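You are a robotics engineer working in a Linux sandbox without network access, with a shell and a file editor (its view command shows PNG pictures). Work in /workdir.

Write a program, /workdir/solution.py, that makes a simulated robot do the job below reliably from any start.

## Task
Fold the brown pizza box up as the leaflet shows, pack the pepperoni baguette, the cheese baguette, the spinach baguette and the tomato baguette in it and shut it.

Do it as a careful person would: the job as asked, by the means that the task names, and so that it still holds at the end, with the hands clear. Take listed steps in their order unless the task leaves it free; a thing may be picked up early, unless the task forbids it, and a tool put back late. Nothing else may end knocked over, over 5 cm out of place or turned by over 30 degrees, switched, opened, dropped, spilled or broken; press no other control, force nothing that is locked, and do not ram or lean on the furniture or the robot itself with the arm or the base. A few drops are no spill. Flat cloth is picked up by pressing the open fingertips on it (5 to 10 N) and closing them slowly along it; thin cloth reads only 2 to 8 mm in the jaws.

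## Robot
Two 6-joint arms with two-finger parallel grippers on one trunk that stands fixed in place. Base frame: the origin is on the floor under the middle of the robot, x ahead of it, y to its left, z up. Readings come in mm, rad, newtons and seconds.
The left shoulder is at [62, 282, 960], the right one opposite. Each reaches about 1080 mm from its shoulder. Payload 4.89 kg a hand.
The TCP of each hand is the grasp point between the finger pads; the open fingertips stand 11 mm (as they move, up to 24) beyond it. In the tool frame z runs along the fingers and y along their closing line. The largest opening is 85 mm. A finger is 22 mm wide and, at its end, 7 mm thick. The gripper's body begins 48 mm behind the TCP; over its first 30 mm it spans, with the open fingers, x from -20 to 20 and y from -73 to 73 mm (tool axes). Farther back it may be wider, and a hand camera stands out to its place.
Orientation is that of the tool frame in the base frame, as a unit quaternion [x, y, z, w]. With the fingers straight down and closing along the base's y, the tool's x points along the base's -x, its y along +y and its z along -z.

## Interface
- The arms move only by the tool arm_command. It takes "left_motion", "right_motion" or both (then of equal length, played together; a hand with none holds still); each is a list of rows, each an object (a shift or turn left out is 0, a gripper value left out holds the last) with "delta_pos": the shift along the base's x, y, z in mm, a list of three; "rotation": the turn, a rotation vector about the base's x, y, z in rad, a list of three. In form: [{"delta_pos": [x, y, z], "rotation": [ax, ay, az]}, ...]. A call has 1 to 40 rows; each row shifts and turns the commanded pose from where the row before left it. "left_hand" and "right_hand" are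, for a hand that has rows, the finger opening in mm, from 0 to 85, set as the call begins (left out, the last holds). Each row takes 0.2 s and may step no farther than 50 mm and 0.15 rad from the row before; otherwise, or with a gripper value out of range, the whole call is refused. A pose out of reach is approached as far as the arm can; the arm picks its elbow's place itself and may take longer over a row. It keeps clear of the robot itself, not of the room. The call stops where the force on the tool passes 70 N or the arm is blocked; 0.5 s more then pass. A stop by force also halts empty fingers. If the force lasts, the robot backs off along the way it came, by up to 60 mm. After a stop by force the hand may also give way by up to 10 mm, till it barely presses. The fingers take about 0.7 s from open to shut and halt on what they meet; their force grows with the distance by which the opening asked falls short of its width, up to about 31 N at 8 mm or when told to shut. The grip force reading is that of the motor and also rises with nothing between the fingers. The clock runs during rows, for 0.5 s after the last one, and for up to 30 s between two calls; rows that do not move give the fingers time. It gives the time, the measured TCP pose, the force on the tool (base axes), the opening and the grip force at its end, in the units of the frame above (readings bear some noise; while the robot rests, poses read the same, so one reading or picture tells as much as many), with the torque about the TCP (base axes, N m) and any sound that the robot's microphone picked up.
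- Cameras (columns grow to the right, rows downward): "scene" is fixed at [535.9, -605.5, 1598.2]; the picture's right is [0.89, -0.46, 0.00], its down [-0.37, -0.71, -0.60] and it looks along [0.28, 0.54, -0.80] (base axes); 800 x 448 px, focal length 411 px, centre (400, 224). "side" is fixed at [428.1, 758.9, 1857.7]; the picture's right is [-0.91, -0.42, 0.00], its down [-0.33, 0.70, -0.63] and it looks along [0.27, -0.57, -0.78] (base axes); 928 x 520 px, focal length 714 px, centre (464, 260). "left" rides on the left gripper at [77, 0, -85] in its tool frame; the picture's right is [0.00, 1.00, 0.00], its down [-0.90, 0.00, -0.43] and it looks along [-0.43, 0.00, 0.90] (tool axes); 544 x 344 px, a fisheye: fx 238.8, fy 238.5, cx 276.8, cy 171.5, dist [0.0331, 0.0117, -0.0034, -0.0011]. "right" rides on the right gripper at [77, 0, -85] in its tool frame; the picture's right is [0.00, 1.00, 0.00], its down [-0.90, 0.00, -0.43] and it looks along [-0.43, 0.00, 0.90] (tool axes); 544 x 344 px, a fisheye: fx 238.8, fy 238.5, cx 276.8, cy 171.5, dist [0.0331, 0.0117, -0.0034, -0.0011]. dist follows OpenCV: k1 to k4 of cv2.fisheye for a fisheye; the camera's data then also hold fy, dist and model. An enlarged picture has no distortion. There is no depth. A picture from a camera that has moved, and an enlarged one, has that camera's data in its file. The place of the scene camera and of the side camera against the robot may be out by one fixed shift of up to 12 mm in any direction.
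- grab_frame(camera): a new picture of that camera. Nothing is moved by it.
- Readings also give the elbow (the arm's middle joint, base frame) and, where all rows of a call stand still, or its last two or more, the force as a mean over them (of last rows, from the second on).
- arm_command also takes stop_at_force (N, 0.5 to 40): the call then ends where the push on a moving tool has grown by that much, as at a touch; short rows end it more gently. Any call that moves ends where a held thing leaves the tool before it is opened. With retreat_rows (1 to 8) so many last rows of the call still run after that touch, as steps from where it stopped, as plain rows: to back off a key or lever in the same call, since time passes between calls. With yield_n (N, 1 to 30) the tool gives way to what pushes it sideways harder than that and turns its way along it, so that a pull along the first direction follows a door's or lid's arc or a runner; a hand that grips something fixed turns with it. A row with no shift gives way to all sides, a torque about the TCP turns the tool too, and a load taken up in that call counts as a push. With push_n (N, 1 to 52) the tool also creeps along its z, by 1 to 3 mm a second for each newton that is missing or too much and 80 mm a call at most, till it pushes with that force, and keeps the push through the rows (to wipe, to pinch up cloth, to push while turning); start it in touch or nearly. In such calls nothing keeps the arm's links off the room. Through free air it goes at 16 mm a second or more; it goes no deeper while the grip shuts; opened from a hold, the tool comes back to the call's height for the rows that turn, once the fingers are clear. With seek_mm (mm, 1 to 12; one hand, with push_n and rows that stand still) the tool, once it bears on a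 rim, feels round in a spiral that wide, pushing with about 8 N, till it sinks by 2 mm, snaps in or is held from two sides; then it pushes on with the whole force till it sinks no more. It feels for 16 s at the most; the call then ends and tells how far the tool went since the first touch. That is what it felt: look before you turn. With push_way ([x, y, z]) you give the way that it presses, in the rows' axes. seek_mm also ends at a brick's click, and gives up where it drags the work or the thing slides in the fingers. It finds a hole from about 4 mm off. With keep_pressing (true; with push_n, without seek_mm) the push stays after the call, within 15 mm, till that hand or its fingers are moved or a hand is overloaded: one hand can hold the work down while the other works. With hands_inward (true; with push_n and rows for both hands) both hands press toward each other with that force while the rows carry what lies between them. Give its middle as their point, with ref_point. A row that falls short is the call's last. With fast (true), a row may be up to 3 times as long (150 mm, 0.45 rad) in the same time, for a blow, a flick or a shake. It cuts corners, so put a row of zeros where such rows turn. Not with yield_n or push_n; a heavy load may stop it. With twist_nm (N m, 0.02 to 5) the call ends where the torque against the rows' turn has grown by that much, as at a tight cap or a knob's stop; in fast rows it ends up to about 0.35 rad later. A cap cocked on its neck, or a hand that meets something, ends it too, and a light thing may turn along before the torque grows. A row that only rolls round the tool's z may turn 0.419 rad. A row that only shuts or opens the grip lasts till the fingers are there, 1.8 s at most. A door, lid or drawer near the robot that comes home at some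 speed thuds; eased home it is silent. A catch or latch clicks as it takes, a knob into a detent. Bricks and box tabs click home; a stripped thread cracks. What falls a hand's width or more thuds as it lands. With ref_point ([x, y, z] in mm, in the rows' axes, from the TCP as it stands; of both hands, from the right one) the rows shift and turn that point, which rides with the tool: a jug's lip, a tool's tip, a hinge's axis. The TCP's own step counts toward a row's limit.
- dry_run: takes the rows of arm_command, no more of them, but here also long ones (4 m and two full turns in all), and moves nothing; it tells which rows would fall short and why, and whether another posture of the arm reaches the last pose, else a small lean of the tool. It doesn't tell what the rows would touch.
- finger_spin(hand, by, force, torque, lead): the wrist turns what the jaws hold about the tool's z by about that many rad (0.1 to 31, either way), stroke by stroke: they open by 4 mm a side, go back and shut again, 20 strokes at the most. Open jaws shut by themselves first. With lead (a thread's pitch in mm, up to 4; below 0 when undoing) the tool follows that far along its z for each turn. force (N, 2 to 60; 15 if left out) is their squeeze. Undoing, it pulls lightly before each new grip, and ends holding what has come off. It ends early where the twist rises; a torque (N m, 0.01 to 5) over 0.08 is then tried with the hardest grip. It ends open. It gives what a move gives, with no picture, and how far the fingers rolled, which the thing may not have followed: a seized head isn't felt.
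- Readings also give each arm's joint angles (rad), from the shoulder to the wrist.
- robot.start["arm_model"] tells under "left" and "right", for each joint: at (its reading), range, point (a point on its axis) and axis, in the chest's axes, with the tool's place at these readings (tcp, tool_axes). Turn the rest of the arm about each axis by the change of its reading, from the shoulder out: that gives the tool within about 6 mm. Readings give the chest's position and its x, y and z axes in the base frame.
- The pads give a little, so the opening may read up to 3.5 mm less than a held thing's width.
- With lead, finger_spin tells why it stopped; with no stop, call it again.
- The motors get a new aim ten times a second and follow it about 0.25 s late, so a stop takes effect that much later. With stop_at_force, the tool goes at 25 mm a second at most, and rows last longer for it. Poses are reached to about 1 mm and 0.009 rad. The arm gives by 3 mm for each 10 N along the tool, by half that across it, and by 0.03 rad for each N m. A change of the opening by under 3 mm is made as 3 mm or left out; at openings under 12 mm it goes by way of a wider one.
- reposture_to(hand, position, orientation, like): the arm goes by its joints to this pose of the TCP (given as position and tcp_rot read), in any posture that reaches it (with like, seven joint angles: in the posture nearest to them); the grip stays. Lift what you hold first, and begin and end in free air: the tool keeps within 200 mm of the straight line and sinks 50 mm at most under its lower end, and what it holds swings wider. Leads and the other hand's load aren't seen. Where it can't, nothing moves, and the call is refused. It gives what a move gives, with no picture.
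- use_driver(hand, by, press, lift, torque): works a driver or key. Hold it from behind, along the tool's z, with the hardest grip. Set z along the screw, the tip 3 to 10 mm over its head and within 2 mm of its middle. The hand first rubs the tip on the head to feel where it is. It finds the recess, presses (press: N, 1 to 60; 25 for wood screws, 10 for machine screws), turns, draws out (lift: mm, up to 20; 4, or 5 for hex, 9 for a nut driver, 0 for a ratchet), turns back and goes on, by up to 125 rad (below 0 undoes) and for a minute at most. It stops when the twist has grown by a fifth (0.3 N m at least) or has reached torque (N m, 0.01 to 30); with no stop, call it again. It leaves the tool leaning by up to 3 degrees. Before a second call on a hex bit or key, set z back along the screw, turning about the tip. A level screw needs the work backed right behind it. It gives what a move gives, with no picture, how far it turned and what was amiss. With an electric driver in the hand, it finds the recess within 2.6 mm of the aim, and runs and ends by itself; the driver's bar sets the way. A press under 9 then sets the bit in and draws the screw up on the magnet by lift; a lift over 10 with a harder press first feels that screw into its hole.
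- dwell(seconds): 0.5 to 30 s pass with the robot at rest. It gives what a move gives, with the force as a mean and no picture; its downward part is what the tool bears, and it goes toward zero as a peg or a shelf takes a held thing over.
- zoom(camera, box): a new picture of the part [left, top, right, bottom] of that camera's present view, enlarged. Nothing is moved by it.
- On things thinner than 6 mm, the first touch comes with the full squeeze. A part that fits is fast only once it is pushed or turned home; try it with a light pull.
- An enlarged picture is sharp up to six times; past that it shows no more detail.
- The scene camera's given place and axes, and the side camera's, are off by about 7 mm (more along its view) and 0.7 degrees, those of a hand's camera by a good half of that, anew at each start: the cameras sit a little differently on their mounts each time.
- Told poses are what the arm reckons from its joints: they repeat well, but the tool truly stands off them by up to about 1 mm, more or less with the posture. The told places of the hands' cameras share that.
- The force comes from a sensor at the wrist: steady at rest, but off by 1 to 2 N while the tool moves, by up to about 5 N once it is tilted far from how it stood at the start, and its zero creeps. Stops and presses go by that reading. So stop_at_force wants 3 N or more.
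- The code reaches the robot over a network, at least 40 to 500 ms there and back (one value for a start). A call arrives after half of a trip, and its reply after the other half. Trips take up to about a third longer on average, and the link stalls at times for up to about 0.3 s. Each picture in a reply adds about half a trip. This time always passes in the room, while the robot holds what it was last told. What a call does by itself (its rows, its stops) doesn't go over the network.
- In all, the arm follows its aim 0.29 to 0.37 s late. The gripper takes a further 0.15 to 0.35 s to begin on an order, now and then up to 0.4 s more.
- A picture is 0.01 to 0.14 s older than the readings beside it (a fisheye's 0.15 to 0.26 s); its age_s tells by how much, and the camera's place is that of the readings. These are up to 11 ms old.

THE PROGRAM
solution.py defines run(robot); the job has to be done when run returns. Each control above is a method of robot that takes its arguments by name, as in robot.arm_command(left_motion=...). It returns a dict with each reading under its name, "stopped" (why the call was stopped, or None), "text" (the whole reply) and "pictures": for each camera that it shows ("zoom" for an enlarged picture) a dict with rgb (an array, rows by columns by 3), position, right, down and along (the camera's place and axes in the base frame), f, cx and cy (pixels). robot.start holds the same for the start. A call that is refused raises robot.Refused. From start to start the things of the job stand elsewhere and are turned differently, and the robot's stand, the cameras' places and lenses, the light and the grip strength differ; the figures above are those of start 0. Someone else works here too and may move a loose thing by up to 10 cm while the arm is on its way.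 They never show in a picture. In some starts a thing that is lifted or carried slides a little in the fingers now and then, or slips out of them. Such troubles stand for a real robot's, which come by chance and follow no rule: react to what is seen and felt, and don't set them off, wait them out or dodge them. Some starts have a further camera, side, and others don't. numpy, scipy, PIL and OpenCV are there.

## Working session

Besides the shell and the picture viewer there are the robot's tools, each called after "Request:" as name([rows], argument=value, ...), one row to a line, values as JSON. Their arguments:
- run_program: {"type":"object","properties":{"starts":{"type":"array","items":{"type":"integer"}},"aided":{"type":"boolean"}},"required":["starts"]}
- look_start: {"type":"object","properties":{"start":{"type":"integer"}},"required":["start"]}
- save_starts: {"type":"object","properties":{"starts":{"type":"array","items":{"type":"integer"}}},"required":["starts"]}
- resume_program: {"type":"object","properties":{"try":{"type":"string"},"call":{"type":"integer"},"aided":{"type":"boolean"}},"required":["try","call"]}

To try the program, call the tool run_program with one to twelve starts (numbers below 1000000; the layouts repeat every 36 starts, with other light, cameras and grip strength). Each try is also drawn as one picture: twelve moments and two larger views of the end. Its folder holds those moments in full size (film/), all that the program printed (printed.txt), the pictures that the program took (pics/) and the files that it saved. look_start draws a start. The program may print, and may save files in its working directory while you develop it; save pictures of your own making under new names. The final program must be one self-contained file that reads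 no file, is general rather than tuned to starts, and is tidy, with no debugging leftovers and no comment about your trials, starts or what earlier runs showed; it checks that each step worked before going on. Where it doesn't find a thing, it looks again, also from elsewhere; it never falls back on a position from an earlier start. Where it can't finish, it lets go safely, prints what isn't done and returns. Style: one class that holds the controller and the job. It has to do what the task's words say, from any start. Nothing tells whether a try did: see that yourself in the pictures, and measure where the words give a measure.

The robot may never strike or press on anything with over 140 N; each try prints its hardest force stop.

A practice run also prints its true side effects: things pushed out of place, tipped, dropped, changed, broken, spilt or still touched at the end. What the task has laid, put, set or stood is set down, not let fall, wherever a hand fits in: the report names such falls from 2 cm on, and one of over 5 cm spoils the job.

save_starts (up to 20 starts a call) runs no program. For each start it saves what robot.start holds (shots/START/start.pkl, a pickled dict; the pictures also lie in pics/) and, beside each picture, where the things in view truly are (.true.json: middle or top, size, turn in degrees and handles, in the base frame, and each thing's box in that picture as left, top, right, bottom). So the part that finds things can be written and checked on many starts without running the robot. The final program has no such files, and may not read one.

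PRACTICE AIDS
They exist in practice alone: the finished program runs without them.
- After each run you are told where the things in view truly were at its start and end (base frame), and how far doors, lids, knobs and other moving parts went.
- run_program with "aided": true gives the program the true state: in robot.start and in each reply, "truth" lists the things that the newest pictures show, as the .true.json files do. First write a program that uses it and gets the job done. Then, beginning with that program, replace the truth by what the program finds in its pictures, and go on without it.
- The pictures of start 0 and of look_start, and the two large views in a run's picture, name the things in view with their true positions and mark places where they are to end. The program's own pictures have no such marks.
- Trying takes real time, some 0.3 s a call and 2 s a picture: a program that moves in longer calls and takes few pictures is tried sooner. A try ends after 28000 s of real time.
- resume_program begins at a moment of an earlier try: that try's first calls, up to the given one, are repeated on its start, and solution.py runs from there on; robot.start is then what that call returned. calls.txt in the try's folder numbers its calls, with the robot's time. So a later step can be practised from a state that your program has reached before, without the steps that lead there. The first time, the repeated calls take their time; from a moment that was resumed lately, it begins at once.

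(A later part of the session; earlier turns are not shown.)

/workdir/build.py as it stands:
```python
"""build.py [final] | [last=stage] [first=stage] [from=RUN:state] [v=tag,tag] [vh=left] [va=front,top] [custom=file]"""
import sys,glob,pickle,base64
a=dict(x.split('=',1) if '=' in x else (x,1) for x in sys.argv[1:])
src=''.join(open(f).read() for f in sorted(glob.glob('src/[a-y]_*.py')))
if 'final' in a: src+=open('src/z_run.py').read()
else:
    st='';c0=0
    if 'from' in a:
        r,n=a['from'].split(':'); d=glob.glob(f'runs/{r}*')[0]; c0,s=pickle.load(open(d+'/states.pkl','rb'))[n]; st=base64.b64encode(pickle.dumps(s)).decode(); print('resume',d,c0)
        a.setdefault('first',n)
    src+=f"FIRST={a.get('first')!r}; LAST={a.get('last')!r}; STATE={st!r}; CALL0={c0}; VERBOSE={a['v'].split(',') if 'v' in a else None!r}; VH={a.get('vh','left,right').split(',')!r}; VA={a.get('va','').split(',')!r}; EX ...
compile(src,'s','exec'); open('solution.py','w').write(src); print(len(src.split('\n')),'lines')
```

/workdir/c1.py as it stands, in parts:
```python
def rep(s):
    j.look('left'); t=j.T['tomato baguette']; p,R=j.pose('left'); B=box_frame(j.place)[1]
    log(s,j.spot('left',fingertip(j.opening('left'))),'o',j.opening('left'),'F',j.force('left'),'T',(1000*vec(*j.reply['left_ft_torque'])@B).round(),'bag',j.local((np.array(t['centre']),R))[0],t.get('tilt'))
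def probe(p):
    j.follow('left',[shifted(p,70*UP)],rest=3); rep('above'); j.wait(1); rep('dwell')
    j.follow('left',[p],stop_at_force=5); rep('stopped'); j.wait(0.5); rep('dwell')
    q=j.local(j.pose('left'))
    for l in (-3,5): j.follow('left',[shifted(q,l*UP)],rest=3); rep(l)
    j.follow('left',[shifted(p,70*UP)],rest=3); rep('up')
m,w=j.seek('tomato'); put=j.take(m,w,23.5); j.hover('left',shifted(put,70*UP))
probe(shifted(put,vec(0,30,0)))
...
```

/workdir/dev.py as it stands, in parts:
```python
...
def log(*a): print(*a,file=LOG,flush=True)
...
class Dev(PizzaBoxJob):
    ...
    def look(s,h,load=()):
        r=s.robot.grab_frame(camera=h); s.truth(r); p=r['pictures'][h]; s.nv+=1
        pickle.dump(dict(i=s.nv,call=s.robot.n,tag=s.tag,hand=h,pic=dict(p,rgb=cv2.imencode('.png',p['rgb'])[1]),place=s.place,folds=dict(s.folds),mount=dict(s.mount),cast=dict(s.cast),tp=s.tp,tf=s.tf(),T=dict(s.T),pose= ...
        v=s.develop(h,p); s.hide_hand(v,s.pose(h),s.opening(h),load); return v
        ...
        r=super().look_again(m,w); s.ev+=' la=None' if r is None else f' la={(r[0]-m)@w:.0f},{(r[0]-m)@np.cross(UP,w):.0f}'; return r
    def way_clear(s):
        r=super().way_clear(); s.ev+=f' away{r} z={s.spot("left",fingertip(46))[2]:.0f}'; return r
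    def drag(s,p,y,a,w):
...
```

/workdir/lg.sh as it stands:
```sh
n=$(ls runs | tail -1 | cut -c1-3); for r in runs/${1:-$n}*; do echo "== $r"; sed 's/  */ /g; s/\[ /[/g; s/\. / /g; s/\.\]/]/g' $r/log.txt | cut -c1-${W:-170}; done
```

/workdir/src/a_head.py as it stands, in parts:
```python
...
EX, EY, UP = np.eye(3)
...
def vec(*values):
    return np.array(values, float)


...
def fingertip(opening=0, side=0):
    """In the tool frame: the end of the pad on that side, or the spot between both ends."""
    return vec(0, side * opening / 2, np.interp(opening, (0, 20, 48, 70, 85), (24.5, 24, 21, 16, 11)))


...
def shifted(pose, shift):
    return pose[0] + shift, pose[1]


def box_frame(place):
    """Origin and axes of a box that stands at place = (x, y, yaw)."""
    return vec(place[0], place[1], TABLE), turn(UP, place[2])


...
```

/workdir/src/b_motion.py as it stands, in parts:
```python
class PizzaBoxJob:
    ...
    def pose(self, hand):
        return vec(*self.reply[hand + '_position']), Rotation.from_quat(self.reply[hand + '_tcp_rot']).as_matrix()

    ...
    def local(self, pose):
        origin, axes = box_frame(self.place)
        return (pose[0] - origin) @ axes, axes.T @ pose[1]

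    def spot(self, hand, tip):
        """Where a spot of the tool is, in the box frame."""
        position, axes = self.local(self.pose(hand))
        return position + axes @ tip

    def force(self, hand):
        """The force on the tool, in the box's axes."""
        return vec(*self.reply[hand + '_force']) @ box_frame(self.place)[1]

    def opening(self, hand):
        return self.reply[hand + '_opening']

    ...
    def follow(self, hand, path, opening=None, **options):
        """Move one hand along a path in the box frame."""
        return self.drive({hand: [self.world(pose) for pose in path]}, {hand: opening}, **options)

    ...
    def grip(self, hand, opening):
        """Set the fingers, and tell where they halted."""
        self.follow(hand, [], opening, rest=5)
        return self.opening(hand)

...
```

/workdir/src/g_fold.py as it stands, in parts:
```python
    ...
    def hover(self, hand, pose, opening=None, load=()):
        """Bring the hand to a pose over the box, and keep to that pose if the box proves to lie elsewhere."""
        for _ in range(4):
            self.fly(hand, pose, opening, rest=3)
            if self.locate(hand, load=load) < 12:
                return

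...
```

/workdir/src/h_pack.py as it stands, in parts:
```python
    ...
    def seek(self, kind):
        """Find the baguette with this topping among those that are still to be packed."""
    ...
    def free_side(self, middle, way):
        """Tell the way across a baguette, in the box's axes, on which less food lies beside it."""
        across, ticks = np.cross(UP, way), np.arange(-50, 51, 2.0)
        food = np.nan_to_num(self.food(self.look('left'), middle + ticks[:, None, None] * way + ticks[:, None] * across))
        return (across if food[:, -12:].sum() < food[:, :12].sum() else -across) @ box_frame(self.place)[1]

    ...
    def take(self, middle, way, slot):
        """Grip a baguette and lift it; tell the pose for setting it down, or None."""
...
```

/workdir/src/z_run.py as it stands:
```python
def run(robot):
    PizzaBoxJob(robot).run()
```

```bash
cd /workdir && cat src/f_paths.py src/g_fold.py
```

```text
    # ------------------------------------------------------------------ the hands' paths, in the box frame

    @staticmethod
    def hold_ways(hand, y, turns=(0, 22, 44)):
        """Both fingertips on the base, the hand leaning away from the other one."""
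        aways = [(angle, turn(UP, SIDE[hand] * angle) @ EY * SIDE[hand]) for angle in turns]
        return [[tool_pose((0.8 * angle, y, height), leaning(away, 35, -away), fingertip(50)) for height in (110, 20, -3)]
                for angle, away in aways]

    def carry_ways(self, hand):
        """The right hand's fingers astride the near side, or the left hand's astride the front wall, clear of any food."""
        x, y, along = (0, 83, -EX) if hand == 'left' else (-120, -10, -EY)
        low = 33 if self.packed else 22
        return [[tool_pose((x, y, height), leaning(along, lean, along)) for height in (130, low + lean / 5)] for lean in (0, 12, 24)]

    @staticmethod
    def lifter(out, camera_side, opening):
        """Axes and working pad of an open hand that takes a flat panel by the edge that faces out."""
        axes = leaning(out, np.degrees(5 / opening), camera_side)
        return axes, pad_toward(out, axes, opening)

    def side_pose(self, x, angle, short=0, lap=0):
        """The pad at the edge of a side that stands at this angle, so far short of it and so far down its face."""
        reach = (53 - short, max(53 - 0.3 * short - lap / max(sin(angle), 1e-3), 0)) if angle <= 90 else (53 - lap, 53 - lap)
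        return tool_pose((x * (119 + reach[0] * cos(angle)), -20, reach[1] * sin(angle)), *self.lifter(x * EX, -EY, 85))

    @staticmethod
    def ear_ways(x, y):
        """The shut fingers sweep low round an ear's crease.  They never lean toward it: pushed at its top, it jams."""
        ways, back = [], 3 - 3 * x
        for along in (8, 16, 24, 30):
            axes = tool_axes(vec(sin(back), -y * sin(along), -cos(back) * cos(along)), y * EY)
            sweep = [tool_pose((x * (119.8 - 46 * sin(a) + 14 * cos(a)), y * (83.2 + 46 * cos(a) + 14 * sin(a)), 16), axes)
                     for a in np.linspace(-35, 135 if y > 0 else 148, 21)]
            ways.append([shifted(sweep[0], 85 * UP), *sweep, *sweep[-2:9:-2], shifted(sweep[11], 85 * UP)])
        return ways

    def front_pose(self, angle, radius):
        """The pad at the far edge of the front wall's three panels, seen from their crease."""
        return tool_pose((0, 86.5 + radius * cos(angle), radius * sin(angle)), *self.lifter(EY, -EX, 50))

    @staticmethod
    def roll_in_pose(y, z, lean, opening):
        """The open hand that rolls the inner wall over with the pad that is farther in."""
        axes = leaning(EY, lean, -EX)
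        return tool_pose((0, y, z), axes, pad_toward(-EY, axes, opening))

    @staticmethod
    def lid_frame(back, lid):
        """The middle of the lid's crease, the way along the lid from it, and the normal of the lid's inner face."""
        along = [vec(0, -cos(angle), sin(angle)) for angle in (back, back + lid, back + lid + 90)]
        return vec(0, -86.5, 1.5) + 53.2 * along[0], along[1], along[2]

    def flap_pose(self, back, lid, flap=0, depth=26):
        """The fingers on both faces of the lid's flap, so deep over its edge."""
        crease, along, _ = self.lid_frame(back, lid)
        out = self.lid_frame(back, lid + flap)[1]
        return tool_pose(crease + 163.3 * along + (42.6 - depth) * out, tool_axes(-out, -EX))

    def fork_pose(self, x, back, lid, wing, height=120):
        """The fingers, coming down along the lid, on both faces of a wing."""
        crease, along, normal = self.lid_frame(back, lid)
        out = x * EX * cos(wing) + normal * sin(wing)
        return tool_pose(crease + x * 114.6 * EX + height * along + 33 * out, tool_axes(-along, -x * out))

    def squeeze_pose(self, x, back, lid, inset, height, opening, swing, away=0):
        """One pad behind the lid and the other swung round to press a wing onto the lid's inner face."""
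        crease, along, normal = self.lid_frame(back, lid)
        fingers, across = -(along * cos(35) + x * EX * sin(35)), x * EX * cos(35) - along * sin(35)
        span, sideways = across * cos(swing) + normal * sin(swing), normal * cos(swing) - across * sin(swing)
        point = crease + x * EX * (114.6 - inset) + height * along - 1.5 * normal - 10 * sideways + opening / 2 * span - away * fingers
        return tool_pose(point, tool_axes(fingers, x * sideways), fingertip(opening))

    @staticmethod
    def nudge_pose(y, z, lean):
        """The corner of the shut fingertips at a point before the box, the hand leaning away from it."""
        return tool_pose((0, y, z), leaning(EY, lean, EY), vec(-9, 0, 23.5))

    def lid_push_pose(self, back, lid, height, lean=55, away=2):
        """The open hand's leading pad on the lid's outer face."""
        crease, along, normal = self.lid_frame(back, lid)
        axes = leaning(-EY, lean, -EX)
        return tool_pose(crease + height * along - away * normal, axes, pad_toward(EY, axes, 76))

    def straddle_pose(self, rise):
        """One pad keeps the back wall upright while the other holds the lid down at this angle over the box."""
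        along, normal = vec(cos(rise), sin(rise)), vec(-sin(rise), cos(rise))
        gap = vec(1.7, 9.7) + 0.5 * normal
        height = np.sqrt((gap @ along) ** 2 - gap @ gap + 76 ** 2) - gap @ along
        lean = np.degrees(np.arctan2(*(gap + height * along)[::-1]))
        return self.lid_push_pose(90, 90 - rise, height, min(lean, 55), 0.5)

    @staticmethod
    def grip_pose(middle, way, grip, side, camera):
        """The fingers round a baguette whose underside has this middle, leaning to one end and to one side."""
        offset, along, across, skew = grip
        lengthwise = turn(UP, side * skew) @ way
        back = unit(UP + np.tan(np.radians(along)) * lengthwise + side * np.tan(np.radians(across)) * np.cross(UP, lengthwise))
        point = middle + offset * way + (5 + 8 * sin(along) + 24 * sin(across)) * UP
        return tool_pose(point, tool_axes(-back, camera * lengthwise), fingertip(46))

    # A stint: the hand that holds the box down, its ways to do so, and for each task of the other hand the possible ways.

    def ear_tasks(self, y):
        return [[[way[k] for k in (0, 1, 11, 21, -1)] for way in self.ear_ways(x, y)] for x in (1, -1)]

    def side_stint(self, x):
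        side = [shifted(self.side_pose(x, 0), 110 * UP), self.side_pose(x, 0), self.side_pose(x, 150)]
        return 'left', self.hold_ways('left', 50), [[side]] + (self.ear_tasks(-1) if x > 0 else [])

    def front_stint(self):
        wall = [self.front_pose(0, 116), self.front_pose(115, 76), self.roll_in_pose(178, 62, 20, 58), self.roll_in_pose(76, 11, 0, 12)]
        return 'right', self.hold_ways('right', -55, (0, 20, -20)), [[wall]] + self.ear_tasks(1)

    def back_stint(self):
        path = [tool_pose((0, -352, 100), *self.lifter(-EY, -EX, 85))] + [self.flap_pose(back, 22) for back in (13, 50, 91)]
        return 'left', self.hold_ways('left', 10), [[path + [self.flap_pose(55, 12, 0, -30)]]]

    def wing_stint(self, x):
        path = [self.fork_pose(x, 50, 12, wing) for wing in np.linspace(0, 115, 9)] + [self.fork_pose(x, 40, 11, 0, 230)]
        path += [self.squeeze_pose(x, 58, 11, swing / 2, 135, 44, swing) for swing in np.linspace(30, 90, 5)]
        path += [self.squeeze_pose(x, *pose) for pose in ((26, 11, 15, 140, 64, 30, 100), (26, 11, 15, 140, 64, 30), (38, 11, 30, 128, 64, 90, 110))]
        return 'left', self.hold_ways('left', -5), [[path]]

    def flap_stint(self):
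        path = [self.flap_pose(40, 11, *pose) for pose in ((0, -40), (0, 26), (32, 26), (64, 26), (96, 26), (55, -40))]
        return 'left', self.hold_ways('left', 15), [[path]]

    def packing_ways(self):
        return [[self.grip_pose(vec(x, -3, z), EY, GRIPS[0], 1, camera) for x in (-55, 55) for z in (3, 100)] for camera in (1, -1)]

    def shut_stint(self):
        path = [self.lid_push_pose(39, 15, 240, 55, 50), self.lid_push_pose(39, 15, 150, 55, 30), self.straddle_pose(50), self.straddle_pose(1)]
        return 'left', [[self.nudge_pose(*pose) for pose in ((135, 135, 35), (90, 42, 45), (55, 120, 10), (72, 66, 28))]], [[path]]

    # ------------------------------------------------------------------ keeping track of the box

    def survey(self):
        """Find the blank, the table's edge, the board and what stands behind them."""
        def views_from(x, y, z, lean):
            goals = {hand: (vec(x, SIDE[hand] * y, z), leaning(-EX, lean, -EX)) for hand in HANDS}
            self.drive({hand: self.glide(hand, self.aim[hand], goals[hand]) for hand in HANDS}, dict.fromkeys(HANDS, 85), rest=3)
            return [self.look(hand) for hand in HANDS]

        views = views_from(520, 280, 1120, 10)
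        for x, y, z, lean in ((600, 200, 1100, 10), (640, 380, 1150, 15), (480, 180, 1180, 15)):
            views += views_from(x, y, z, lean)
            guesses = self.search_box(views[-2:], vec(x + 160, -100, 0), {}, 340, range(-72, 73, 6))
            self.place, _, share = max((self.fit_box(views, guess, {}, (16, 10, 6)) for guess in guesses), key=lambda fit: fit[2])
            self.board = self.find_board(views)
            if share > 0.25 and self.board is not None:
                break
        else:
            raise Unfinished('the blank and the board were not both found')
        self.edge = self.find_table_edge(views)
        pairs = zip(views_from(630, 200, 1110, 40), views_from(630, 255, 1110, 40))
        self.obstacles = np.vstack([self.find_obstacles(*pair) for pair in pairs])
        self.map_room()

    def locate(self, hand, earlier=(), load=()):
        """Bring the box's place and folds up to date, trying each outcome of the last step; tell how far it had moved."""
        for span, enough in ((130, 0.6), (170, 0.55), (200, 0.42)):
            views = [self.look(hand, load), *earlier]
            starts = [(self.place, outcome) for outcome in self.outcomes]
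            for search in (False, True):
                if search:
                    starts += [(place, outcome) for outcome in self.outcomes
                               for place in self.search_box(views[:1], self.place, {**self.folds, **outcome}, span, range(-30, 31, 6))]
                fits = [(*self.fit_box(views, place, {**self.folds, **outcome}, doubtful=outcome), outcome is not self.outcomes[0])
                        for place, outcome in starts]
                if max(fit[2] for fit in fits) > 0.7:
                    break
            fits = [fit for fit in fits if fit[2] > enough]
            if fits:
                before, self.outcomes = self.place, [{}]
                self.place, self.folds = min(fits, key=lambda fit: sum(self.mismatch(view, *fit[:2]) for view in views) + 120 * fit[3])[:2]
                if self.stint and np.linalg.norm(self.spot(self.stint[0], fingertip(50)) - self.held_at) > 25:
                    raise Blocked('the box has slid under the hand that holds it')
                return np.linalg.norm((self.place - before) * (1, 1, 3))
            position, rot = self.aim[hand]
            self.drive({hand: [(position + 40 * unit(self.base[hand] - position) + 70 * UP, rot)]}, rest=3)
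        raise Unfinished('the box was lost from sight')

    def hover(self, hand, pose, opening=None, load=()):
        """Bring the hand to a pose over the box, and keep to that pose if the box proves to lie elsewhere."""
        for _ in range(4):
            self.fly(hand, pose, opening, rest=3)
            if self.locate(hand, load=load) < 12:
                return

    def overlook(self, hand, point, camera_side=-EX, opening=None):
        """Hold the hand over a point, leaning toward its shoulder as far as its reach asks."""
        foot = vec(point[0], point[1], 0)
        home = (self.local((self.base[hand], np.eye(3)))[0] - foot) * (1, 1, 0)
        ways = [[tool_pose(foot - point[2] * axes[:, 2] / cos(lean), axes)]
                for lean in (0, 7, 14, 21, 28, 35) for axes in [leaning(home, lean, camera_side)]]
        self.fly(hand, self.easiest(hand, ways)[0], opening, rest=3)

    def view_blank(self):
        """Let each hand view the flat blank with its camera turned three ways; tell whether it lay still."""
        views = []
        for hand, y in (('right', -130), ('left', 20)):
            self.park(OTHER[hand])
            for angle, height in ((-80, 220), (0, 150), (80, 220)):
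                self.overlook(hand, (-20, y + 0.9 * angle, height), turn(UP, angle) @ -EX, 85)
                views.append(self.look(hand))
                place, _, share = self.fit_box(views[-1:], self.place, {}, (16, 10, 6))
                if share < 0.25 or np.linalg.norm((place - self.place)[:2]) > 28:
                    self.locate(hand)
                    return False
        self.calibrate(views)
        return True

    def calibrate_hands(self):
        self.persist(None, 'the blank could not be measured', self.view_blank)

    # ------------------------------------------------------------------ holding and shifting the box

    def make_room(self, stint, chores=()):
        """If need be, carry the box by a wall to where the arms can best do a stint and some chores."""
        hand = 'left' if self.fixed else 'right'
        ways = self.carry_ways(hand)
        for bother in (8, 18, 25):
            goal = self.choose_place(stint, hand, chores, bother)
            if (goal == self.place).all():
                return
            self.park(OTHER[hand])
            self.rise(hand, 150)
            above, astride = ways[self.ease(hand, ways, np.linspace(self.place, goal, 6)).min(1).argmax()]
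            self.hover(hand, above, 40)
            self.follow(hand, [shifted(astride, 45 * UP)], rest=0)
            if self.follow(hand, [astride], rest=0, stop_at_force=8) and 1 < self.grip(hand, 0) < 14:
                places = np.linspace(self.place, goal, int(np.linalg.norm((goal - self.place) * (1, 1, 3)) / 12) + 2)
                self.drive({hand: zip(*self.placed(shifted(astride, UP / 2), places))})
                self.place = goal
            self.grip(hand, 40)
            self.follow(hand, [above], rest=0)
            self.overlook(hand, (-30, 0, 190))
            self.locate(hand)

    def set_up(self, stint):
        """Bring the box within reach, and press its base onto the table until that hand is next moved."""
        hand, ways, _ = stint
        self.stint = None
        self.rise(hand, 130)
        self.park(OTHER[hand])
        if self.folds.get(('side', -1), 0) > 70:
            self.make_room(stint)
            self.park(OTHER[hand])
        above, near, through = ways[self.comfort(stint, self.place[None]).argmax()]
        self.hover(hand, above, 50)
        self.follow(hand, [shifted(near, 45 * UP)], rest=0)
        self.creep(hand, [near])
        self.follow(hand, [through], step=5, rest=0, stop_at_force=4)
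        self.follow(hand, [], rest=5, push_n=30 if self.fixed else 40, push_way=[0, 0, -1], keep_pressing=True)
        self.held_at = self.spot(hand, fingertip(50))
        if self.force(hand)[2] < 18 or abs(self.held_at[2] - 3) > 12:
            raise Blocked('the box could not be held down')
        self.stint = stint

    def persist(self, stint, what, step, *args):
        """Do a step, which tells whether it worked, with the box held down if there is a stint; try again if need be."""
        for _ in range(4 if stint else 7):
            try:
                if stint is not None and stint is not self.stint:
                    self.set_up(stint)
                if step(*args):
                    return
            except Blocked:
                self.let_go()
        raise Unfinished(what)

    def let_go(self):
        """Ease the fingers off whatever they hold, and lift both hands clear; the one that holds the box down goes last."""
        holder, self.stint = self.stint and self.stint[0], None
        for hand in sorted(HANDS, key=lambda hand: hand == holder):
            self.aim[hand] = self.pose(hand)
            with contextlib.suppress(Blocked):
                if hand != holder:
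                    self.grip(hand, min(self.opening(hand) + 25, 85))
                    self.drive({hand: [shifted(self.aim[hand], -55 * self.aim[hand][1][:, 2])]}, rest=0)
                self.rise(hand, 130)

    # ------------------------------------------------------------------ folding

    def feel_edge(self, hand, pose, out, tip, push):
        """Set the pad down beside a flat edge and press on that; tell how far off the edge is, and the pad's preload."""
        self.follow(hand, [shifted(pose, 6 * out + 7.5 * UP)], rest=3)
        idle = self.force(hand) @ out
        self.follow(hand, [shifted(pose, 6 * out - 3.5 * UP)], step=2, rest=0, stop_at_force=3)
        edge = pose[0] + pose[1] @ tip
        shift = -3 * out + UP * max(self.spot(hand, tip)[2] - edge[2], -2)
        for _ in range(5):
            self.follow(hand, [shifted(pose, shift)], step=3)
            missing = push - (self.force(hand) @ out - idle)
            if missing < 0.15 * push:
                preload = (self.spot(hand, tip) - edge - shift) @ out
                return shift + preload * out, preload
            shift -= out * min(3, missing / 2.2)
        raise Blocked('the edge of the card was not felt')

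    def fold_side(self, x):
        """Ease a side's edge up with a pad's friction, then push it well over so that it stays upright."""
        name, shift, preload = ('side', x), np.zeros(3), 4
        self.hover('right', shifted(self.side_pose(x, 0, -6), 110 * UP), 85)
        self.outcomes = [{name: angle, ('ear', x, 1): -angle / 7, ('ear', x, -1): -angle / 7} for angle in (86, 45, 0)]

        def stroke(poses, rest=2):
            self.follow('right', [shifted(self.side_pose(x, *pose), shift) for pose in poses], rest=rest)

        if self.folds.get(name, 0) < 10:
            shift, preload = self.feel_edge('right', self.side_pose(x, 0), x * EX, self.lifter(x * EX, -EY, 85)[1], 14)
            stroke([(angle, preload) for angle in np.linspace(3, 30, 9)])
            stroke([(30, -3), (0, -4)], 0)
        else:
            stroke([(0, -6)], 0)
        stroke([(a, np.interp(a, (10, 20, 50), (0, preload, 1)), min(12, 0.69 * a)) for a in np.linspace(10, 90, 17)])
        stroke([(angle, 0, 12) for angle in np.linspace(95, 152, 10)])
        self.wait(8)
        stroke([(angle, 0, 12) for angle in (152, 137, 122, 106, 91, 70)] + [(60, -8, 12)], 0)
        self.rise('right', 130)
        self.overlook('right', (x * 60, -20, 130), -EY)
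        self.locate('right')
        return self.folds[name] > 70

    def fold_ear(self, hand, x, y):
        """Push an ear round with the shut fingers, well past square."""
        name, path = ('ear', x, y), self.easiest(hand, self.ear_ways(x, y))
        self.hover(hand, path[0], 0)
        self.outcomes = [{name: angle} for angle in (80, 20, -10)]
        self.follow(hand, path[1:2])
        if self.follow(hand, path[1:22], stop_at_force=10):
            self.wait(6)
            self.follow(hand, path[22:], rest=0)
        self.rise(hand, 115)
        self.overlook(hand, (x * 40, y * 70, 120), y * EY)
        self.locate(hand)
        return self.folds[name] > 50

    def raise_front(self):
        """Ease the front wall's far edge up with a pad's friction, then curl the wall over the ears."""
        self.hover('left', shifted(self.front_pose(0, 116), 110 * UP), 50)
        self.outcomes = [{'front': angle, 'top': angle} for angle in (42, 15, 0)]
        shift, preload = np.zeros(3), 4

        def stroke(poses, rest=2):
            self.follow('left', [shifted(self.front_pose(*pose), shift) for pose in poses], rest=rest)

        def curl(angles):
            return [(a, np.interp(a, (0, 22, 45, 70, 90, 110, 122), (110 - preload, 108 - preload, 97, 89, 83, 78, 74))) for a in angles]

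        if self.folds.get('front', 0) < 10:
            shift, preload = self.feel_edge('left', self.front_pose(0, 110), EY, self.lifter(EY, -EX, 50)[1], 14)
            stroke(curl(np.linspace(3, 30, 11)), 8)
            stroke([(27, 108), (15, 113)], 0)
        stroke([(0, 115)])
        stroke(curl(np.linspace(0, 105, 28)), 0)
        with contextlib.suppress(Blocked):
            stroke(curl(np.linspace(109, 122, 4)))
        self.wait(5)
        stroke([(110, 82), (95, 90), (80, 110), (64, 145)], 0)
        self.overlook('left', (0, 110, 140))
        self.locate('left')
        return self.folds['front'] + self.folds['top'] > 50

    def roll_front(self):
        """Catch the front wall, tighten its top crease close in between the fingers, then roll the inner wall down."""
        if self.folds.get('inner', 0) < 20:
            opening, catch = 58, ((178, 125, 20), (178, 62, 20), (158, 70, 25), (140, 80, 30), (118, 87, 30), (95, 90, 30), (68, 86, 30))
        else:
            opening, catch = 40, ((115, 125, 35), (115, 61, 35), (92, 62, 35), (78, 66, 32))
        self.fly('left', self.roll_in_pose(*catch[0], opening), opening)
        self.follow('left', [self.roll_in_pose(*catch[1], opening)])
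        self.follow('left', [self.roll_in_pose(*pose, opening) for pose in catch[2:]], step=8, rest=0)
        for pose in ((56, 74, 27, 50), (62, 62, 22, 36), (67, 51, 15, 24), (65, 57, 20, 27), (50, 55, 20, 42),
                     (45, 38, 13, 47), (48, 27, 8, 45), (58, 17, 3, 34), (68, 13, 0, 23), (76, 11, 0, 12))[opening < 50:]:
            self.follow('left', [self.roll_in_pose(*pose)], pose[3], step=6)

    def lock_front(self):
        """Roll the inner wall down over the ears, then pinch and rock the double wall until its tabs click home."""
        self.clicks, self.outcomes = 0, [CURLED, {'front': 42, 'top': 42, 'inner': 0}, LOCKED]
        self.roll_front()
        self.grip('left', 0)
        y, rocking = 81, ()
        for _ in range(14):
            gap = self.opening('left')
            rocking = ROCK_WIDE if gap > 14.5 else ROCK_DOWN if gap < 10.5 and rocking is ROCK_NARROW else ROCK_NARROW
            for lean, z in rocking:
                self.follow('left', [tool_pose((0, y, z), leaning(EY, lean, -EX), vec(0, 0, 14))])
                y = np.clip(y + np.clip((self.force('left')[1] + 4) / 8, -1, 1), 76, 88)
            if self.clicks > 1 or self.opening('left') < 5:
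                break
        locked = self.clicks > 0 and 5 < self.opening('left') < 12
        self.grip('left', 30)
        self.rise('left', 150)
        self.folds.update(LOCKED if locked else CURLED)
        if locked:
            self.fixed, self.outcomes = set(self.folds), [{}]
        return locked

    def check_lid(self):
        """Look at the raised lid from above its face and from above its edge; tell the angles of back wall and lid."""
        self.rise('right', 300)
        self.overlook('right', (0, -130, 290), -EX, 85)
        first = self.look('right')
        self.overlook('right', (0, -270, 300))
        self.outcomes = [{'back': self.folds.get('back', 0), 'lid': self.folds.get('lid', 0), **outcome} for outcome in self.outcomes]
        self.locate('right', [first])
        return self.folds['back'], self.folds['lid']

    def scoop_lid(self, flat):
        """Ease the lid's far end up if it lies flat, and slip a pad under it to lift it between the fingers."""
        def end(lid, short=0):
            crease, along, _ = self.lid_frame(0.55 * lid, lid)
            return crease + (205.9 - short) * along

        axes, tip = self.lifter(-EY, -EX, 85)
        if flat:
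            shift, preload = self.feel_edge('right', tool_pose(end(0) - 1.5 * UP, axes, tip), -EY, tip, 9)
            self.follow('right', [tool_pose(end(lid, preload) - 1.5 * UP + shift, axes, tip) for lid in np.linspace(0, 21, 14)], rest=6)
            self.follow('right', [tool_pose((0, -365, 120), axes, tip)])
        tip = pad_toward(-EY, axes, 60)
        self.follow('right', [tool_pose((0, y, z), leaning(-EY, 35, -EX), tip) for y, z in ((-352, 60), (-352, 6))], 60)
        self.follow('right', [tool_pose((0, -333, 6), leaning(-EY, 35, -EX), tip)])
        self.follow('right', [tool_pose(end(lid) + 24 * axes[:, 2], axes, tip)
                              for lid in np.linspace(6, 18, 6) for axes in [leaning(-EY, 35 + 0.8 * lid, -EX)]])
        self.follow('right', [self.flap_pose(13, 22, 3)], 0, rest=6)

    def raise_lid(self):
        """Pinch the lid's far end and pull it over so that the back wall is creased; slowly while that meets the ears."""
        back, lid = self.check_lid() if 'back' in self.folds else (0, 0)
        if back + lid < 30:
            self.hover('right', tool_pose((0, -352, 130), *self.lifter(-EY, -EX, 85)), 85)
        self.outcomes = [{'back': back, 'lid': lid} for back, lid in ((40, 12), (20, 12), (2, 8), (0, 0))]
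        if back + lid < 30:
            self.scoop_lid(back + lid < 3)
        else:
            self.fly('right', self.flap_pose(back, lid, 0, -50), 76, rest=0)
            self.follow('right', [self.flap_pose(back, lid)])
            self.grip('right', 0)
        if self.opening('right') > 1.5:
            self.follow('right', [self.flap_pose(angle, 22) for angle in (*np.arange(max(back, 16), 55, 1.5), *np.linspace(57, 91, 11))])
            self.wait(6)
            self.follow('right', [self.flap_pose(*angles) for angles in np.linspace((88, 22), (55, 12), 7)])
            self.grip('right', 70)
            self.follow('right', [self.flap_pose(55, 12, 0, -30)], rest=0)
        return self.check_lid()[0] > 28

    def fold_wing(self, x):
        """Roll a wing in between the fingers, then squeeze it onto the lid so that it stays square."""
        name, (back, lid) = ('wing', x), self.check_lid()
        start, ahead = min(self.folds.get(name, 0), 64), max(58, back + lid - 5)
        self.outcomes = [{name: angle} for angle in (90, 55, 0)]

        def fork(poses, opening=None, rest=2):
            self.follow('right', [self.fork_pose(x, pose[0], lid, *pose[1:]) for pose in poses], opening, rest=rest)

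        def squeeze(poses, rest=2):
            self.follow('right', [self.squeeze_pose(x, *pose) for pose in poses], poses[-1][4], rest=rest)

        if start < 40:
            self.fly('right', self.fork_pose(x, back, lid, start, 250), 76, rest=0)
            fork([(back, start)], rest=0)
            fork([(back + 4, start), (back + 8, start)], 0, 5)
            fork([(back + 8, wing) for wing in np.linspace(start + 8, 115, 16)])
            self.wait(3)
            fork([(back + 8, wing) for wing in np.linspace(108, 64, 6)] + [(back + 2, 64)], rest=0)
            self.grip('right', 36)
            fork([(back + 2, 64, 230)], rest=0)
        self.fly('right', self.squeeze_pose(x, back - 12, lid, 15, 140, 64, 30, 100), 64, rest=0)
        squeeze([(back - 12, lid, 15, 140, 64, 30)])
        squeeze([(*angles, 15, 140, 64, 30) for angles in np.linspace((back - 2, lid), (ahead, 11), 3)])
        squeeze([(ahead, 11, 13, 138, 54, 35), (ahead, 11, 12, 136, 44, 40)])
        squeeze([(ahead, 11, inset, 135, 44, swing) for inset, swing in np.linspace((15, 43), (30, 52), 4)])
        squeeze([(ahead, 11, inset, height, 33, swing) for inset, height, swing in np.linspace((30, 134, 58), (50, 128, 90), 7)])
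        squeeze([(ahead, 11, 50, 128, 23, 90)], 4)
        self.wait(7)
        squeeze([(ahead, 11, 50, 128, 76, 90)], 4)
        squeeze([(back, lid, 30, 128, 76, 90), (back, lid, 30, 128, 76, 90, 110)], 0)
        self.check_lid()
        return self.folds[name] > 83

    def fold_flap(self):
        """Pinch the flap and roll it in."""
        (back, lid), start = self.check_lid(), self.folds.get('flap', 0)
        self.outcomes = [{'flap': angle} for angle in (55, 25, 0)]
        self.fly('right', self.flap_pose(back, lid, start, -50), 76, rest=0)
        self.follow('right', [self.flap_pose(back, lid, start)])
        if self.grip('right', 0) > 1.5:
            self.follow('right', [self.flap_pose(back, lid, flap) for flap in np.linspace(start + 8, 96, 13)])
            self.wait(5)
            self.follow('right', [self.flap_pose(back, lid, flap) for flap in np.linspace(90, 55, 6)])
            start = 55
        self.grip('right', 45)
        self.follow('right', [self.flap_pose(back, lid, start, -40)], rest=0)
        self.check_lid()
        return self.folds['flap'] > 38

    def fold_sides(self):
        """Step 2 of the leaflet.  The first side gives a grip by which to bring the rest within reach."""
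        for x in (-1, 1):
            self.persist(self.side_stint(x), 'a side is not folded up', self.fold_side, x)

    def fold_ears(self):
        """Step 3 of the leaflet."""
        for y, hand, stint in ((-1, 'right', self.stint or self.side_stint(1)), (1, 'left', self.front_stint())):
            for x in (-y, y):
                self.persist(stint, 'an ear is not folded in', self.fold_ear, hand, x, y)

    def fold_front(self):
        """Steps 4 and 5 of the leaflet."""
        stint = self.stint or self.front_stint()
        self.persist(stint, 'the front wall is not folded up', self.raise_front)
        self.persist(stint, 'the inner wall is not locked', self.lock_front)

    def fold_back(self):
        """Step 6 of the leaflet."""
        self.persist(self.back_stint(), 'the back wall is not folded up', self.raise_lid)

    def fold_lid(self):
        """Step 7 of the leaflet."""
        for x in (-1, 1):
            self.persist(self.wing_stint(x), 'a wing of the lid is not folded in', self.fold_wing, x)
        self.persist(self.flap_stint(), 'the flap of the lid is not folded in', self.fold_flap)
```

```bash
cd /workdir && sed -n 68,90p dev.py && python - <<'EOF'
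s=open('dev.py').read()
a=s.index('    def way_clear(s):'); b=s.index('\n',s.index('r=super().way_clear()'))+1
s=s[:a]+'''    def free_side(s,*a):
        r=super().free_side(*a); s.ev+=f' away{r}'; return r
    def set_down(s,put):
        n=s.robot.n; r=super().set_down(put)
        if s.robot.n-n>1: log('  SETDOWN calls',s.robot.n-n,'shift',r[0]-put[0])
        return r
'''+s[b:]
open('dev.py','w').write(s)
open('c1.py','w').write('''def rep(s):
    j.look('left'); t=j.T['tomato baguette']; p,R=j.pose('left'); B=box_frame(j.place)[1]
    log(s,j.spot('left',fingertip(j.opening('left'))),'o',j.opening('left'),'F',j.force('left'),'bag',j.local((np.array(t['centre']),R))[0],t.get('tilt'))
m,w=j.seek('tomato'); put=j.take(m,w,23.5); j.hover('left',shifted(put,70*UP))
for d in (vec(0,24,0),vec(-12,0,0),vec(9,-22,0)):
    j.follow('left',[shifted(put,d+70*UP)]); r=j.set_down(shifted(put,d)); rep(d); j.follow('left',[shifted(r,70*UP)])
r=j.set_down(put); j.grip('left',52); j.follow('left',[shifted(r,75*UP)])
for k in ('tomato','spinach','cheese'):
    t=j.T[k+' baguette']; log(k,j.free_side(np.array(t['centre'])+vec(0,0,7),box_frame(j.place)[1]@EY))
''')
EOF
python build.py from=086_start13:pack_oneto custom=c1.py
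```

```text
        r=super().choose_grip(m,w,slot); B={k:t for k,t in s.T.items() if k.endswith('baguette')}
        s.gv=f" lean={np.degrees(np.arccos(-r[0][1][2,2])):.0f} o={r[2]:.0f} m={s.ease('left',[list(r[:2])],s.place[None]).max():.0f}"
        if B:
            k=min(B,key=lambda k:np.linalg.norm(B[k]['centre'][:2]-m[:2])); e=m-B[k]['centre']
            s.gv+=f" {k[:3]} e={e@w:.0f},{e@np.cross(UP,w):.0f},{(np.degrees(np.arctan2(w[1],w[0]))-B[k]['yaw']+90)%180-90:.0f}"
        return r
    def look_again(s,m,w):
        r=super().look_again(m,w); s.ev+=' la=None' if r is None else f' la={(r[0]-m)@w:.0f},{(r[0]-m)@np.cross(UP,w):.0f}'; return r
    def way_clear(s):
        r=super().way_clear(); s.ev+=f' away{r} z={s.spot("left",fingertip(46))[2]:.0f}'; return r
    def drag(s,p,y,a,w):
        s.ev+=f' drag{s.local((p,a))[0]}{w}'; return super().drag(p,y,a,w)
    def food_at(s,p):
        s.seen=super().food_at(p); return s.seen
    def pack_one(s,*a):
        s.seen=-1; s.gv=''
        try: return super().pack_one(*a)
        finally: s.ev+=s.gv+f' seen={s.seen:.2f} '+(s.bag() if s.seen<0.3 else '')
    def set_up(s,st):
        s.tag='set_up'
        try: super().set_up(st)
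        except Blocked as e: log(f' {s.robot.n+CALL0} set_up BLOCKED {e}'[:120]); raise
    def snap(s,name):
resume runs/086_start13 397
1620 lines
```

Request:
resume_program(try="086_start13", call=397, aided=true)

```text
start 13: the program ran to its end; ended at 961 s after 41 calls; force stops 0; side effects: none; picture: runs/093_start13/film.png
truly, at the start (base frame, mm): brown pizza box middle [770.0, -134.0, 741.0], turned 170.0 degrees; pepperoni baguette middle [653.0, 269.0, 757.0], turned -115.0 degrees; brown pizza box inside top [769.0, -135.0, 743.0], turned 170.0 degrees; cheese baguette middle [724.0, 233.0, 757.0], turned -120.0 degrees; spinach baguette middle [796.0, 197.0, 757.0], turned -116.0 degrees; tomato baguette middle [867.0, 160.0, 757.0], turned -118.0 degrees; brown pizza box right side middle [626.0, -108.0, 741.0], turned to 0.0 degrees (shut 90.0, open 0.0); brown pizza box right back ear middle [607.0, -219.0, 741.0], turned to 0.0 degrees (shut 90.0, open 0.0); brown pizza box back wall middle [750.0, -245.0, 741.0], turned to -0.0 degrees (shut 90.0, open 0.0); brown pizza box right front ear middle [646.0, 2.0, 741.0], turned to -0.0 degrees (shut 90.0, open 0.0); brown pizza box right lid wing middle [598.0, -332.0, 741.0], turned to 0.0 degrees (shut 90.0, open 0.0); brown pizza box front wall middle [789.0, -22.0, 741.0], turned to -0.0 degrees (shut 90.0, open 0.0); brown pizza box lid middle [731.0, -352.0, 741.0], turned to 0.0 degrees (shut 90.0, open 0.0); brown pizza box wall top middle [795.0, 7.0, 741.0], turned to -0.0 degrees (shut 90.0, open 0.0); brown pizza box inner wall middle [800.0, 36.0, 741.0], turned to -0.0 degrees (shut 90.0, open 0.0); brown pizza box left side middle [913.0, -159.0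, 741.0], turned to 0.0 degrees (shut 90.0, open 0.0)
truly, at the end (base frame, mm): brown pizza box middle [699.0, -111.0, 741.0], turned 155.0 degrees; pepperoni baguette middle [619.0, -77.0, 752.0], turned -116.0 degrees; brown pizza box inside top [698.0, -112.0, 743.0], turned 155.0 degrees; cheese baguette middle [773.0, -153.0, 752.0], turned -114.0 degrees; spinach baguette middle [661.0, -98.0, 752.0], turned -116.0 degrees; tomato baguette middle [718.0, -124.0, 752.0], turned -115.0 degrees; brown pizza box wall top middle [734.0, -35.0, 795.0], turned to 81.4 degrees (shut 90.0, open 0.0); brown pizza box inner wall middle [733.0, -39.0, 770.0], turned to 97.8 degrees (shut 90.0, open 0.0); brown pizza box left side middle [807.0, -161.0, 768.0], turned to 89.8 degrees (shut 90.0, open 0.0); brown pizza box left back ear middle [744.0, -226.0, 768.0], turned to 85.8 degrees (shut 90.0, open 0.0); brown pizza box back wall middle [654.0, -209.0, 758.0], turned to 37.2 degrees (shut 90.0, open 0.0); brown pizza box right back ear middle [582.0, -150.0, 768.0], turned to 86.9 degrees (shut 90.0, open 0.0); brown pizza box right side middle [591.0, -60.0, 768.0], turned to 89.5 degrees (shut 90.0, open 0.0); brown pizza box lid middle [620.0, -280.0, 831.0], turned to 7.8 degrees (shut 90.0, open 0.0); brown pizza box left lid wing middle [729.0, -317.0, 848.0], turned to 89.8 degrees (shut 90.0, open 0.0); brown pizza box right lid wing middle [522.0, -221.0, 848.0], turned to 91.0 degrees (shut 90.0, open 0.0)
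truly, parts that move: brown pizza box right side turns from 90 (shut) to 0 (open) degrees: 0 at the start, 0 to 89.5 on the way, 89.5 at the end; brown pizza box right back ear turns from 90 (shut) to 0 (open) degrees: 0 at the start, 0 to 86.9 on the way, 86.9 at the end; brown pizza box back wall turns from 90 (shut) to 0 (open) degrees: -0 at the start, -0 to 37.2 on the way, 37.2 at the end; brown pizza box right front ear turns from 90 (shut) to 0 (open) degrees: -0 at the start, -0 to -0 on the way, -0 at the end; brown pizza box right lid wing turns from 90 (shut) to 0 (open) degrees: 0 at the start, 0 to 91 on the way, 91 at the end; brown pizza box front wall turns from 90 (shut) to 0 (open) degrees: -0 at the start, -0 to 89.5 on the way, 89.5 at the end; brown pizza box lid turns from 90 (shut) to 0 (open) degrees: 0 at the start, 0 to 7.8 on the way, 7.8 at the end; brown pizza box wall top turns from 90 (shut) to 0 (open) degrees: -0 at the start, -0 to 81.4 on the way, 81.4 at the end
```

```bash
cd /workdir && W=230 sh lg.sh && python build.py
```

```text
== runs/093_start13
 SETDOWN calls 3 shift [-0.1 -8.7 6.6]
[0 24 0] [23.4 12.1 17.6] o 46.0 F [-0.4 -0.1 -1 ] bag [22.9 11.1 23 ] 6
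 SETDOWN calls 7 shift [8.2 1.1 2 ]
[-12 0 0] [19.7 -2.1 13 ] o 46.0 F [-1.3 0.8 3.3] bag [19 -4 18] 5
 SETDOWN calls 5 shift [-3.6 0.3 5.6]
[9 -22 0] [29.1 -24.7 16.6] o 46.0 F [-0.9 -0.5 0.3] bag [28.3 -26.2 22 ] 5
tomato [1 0 0]
spinach [1 0 0]
cheese [-1 -0 0]
end 438 s-=90 s+=90 e++=90 e--=87 e+-=86 front=90 top=81 inner=98 back=37 lid=8 flap=55 w-=91 w+=90 pep[-87 -3 12] -1 che[85 -7 12] 1 spi[-40 -5 12] -1 tom[23 -4 12] 0
1620 lines
```

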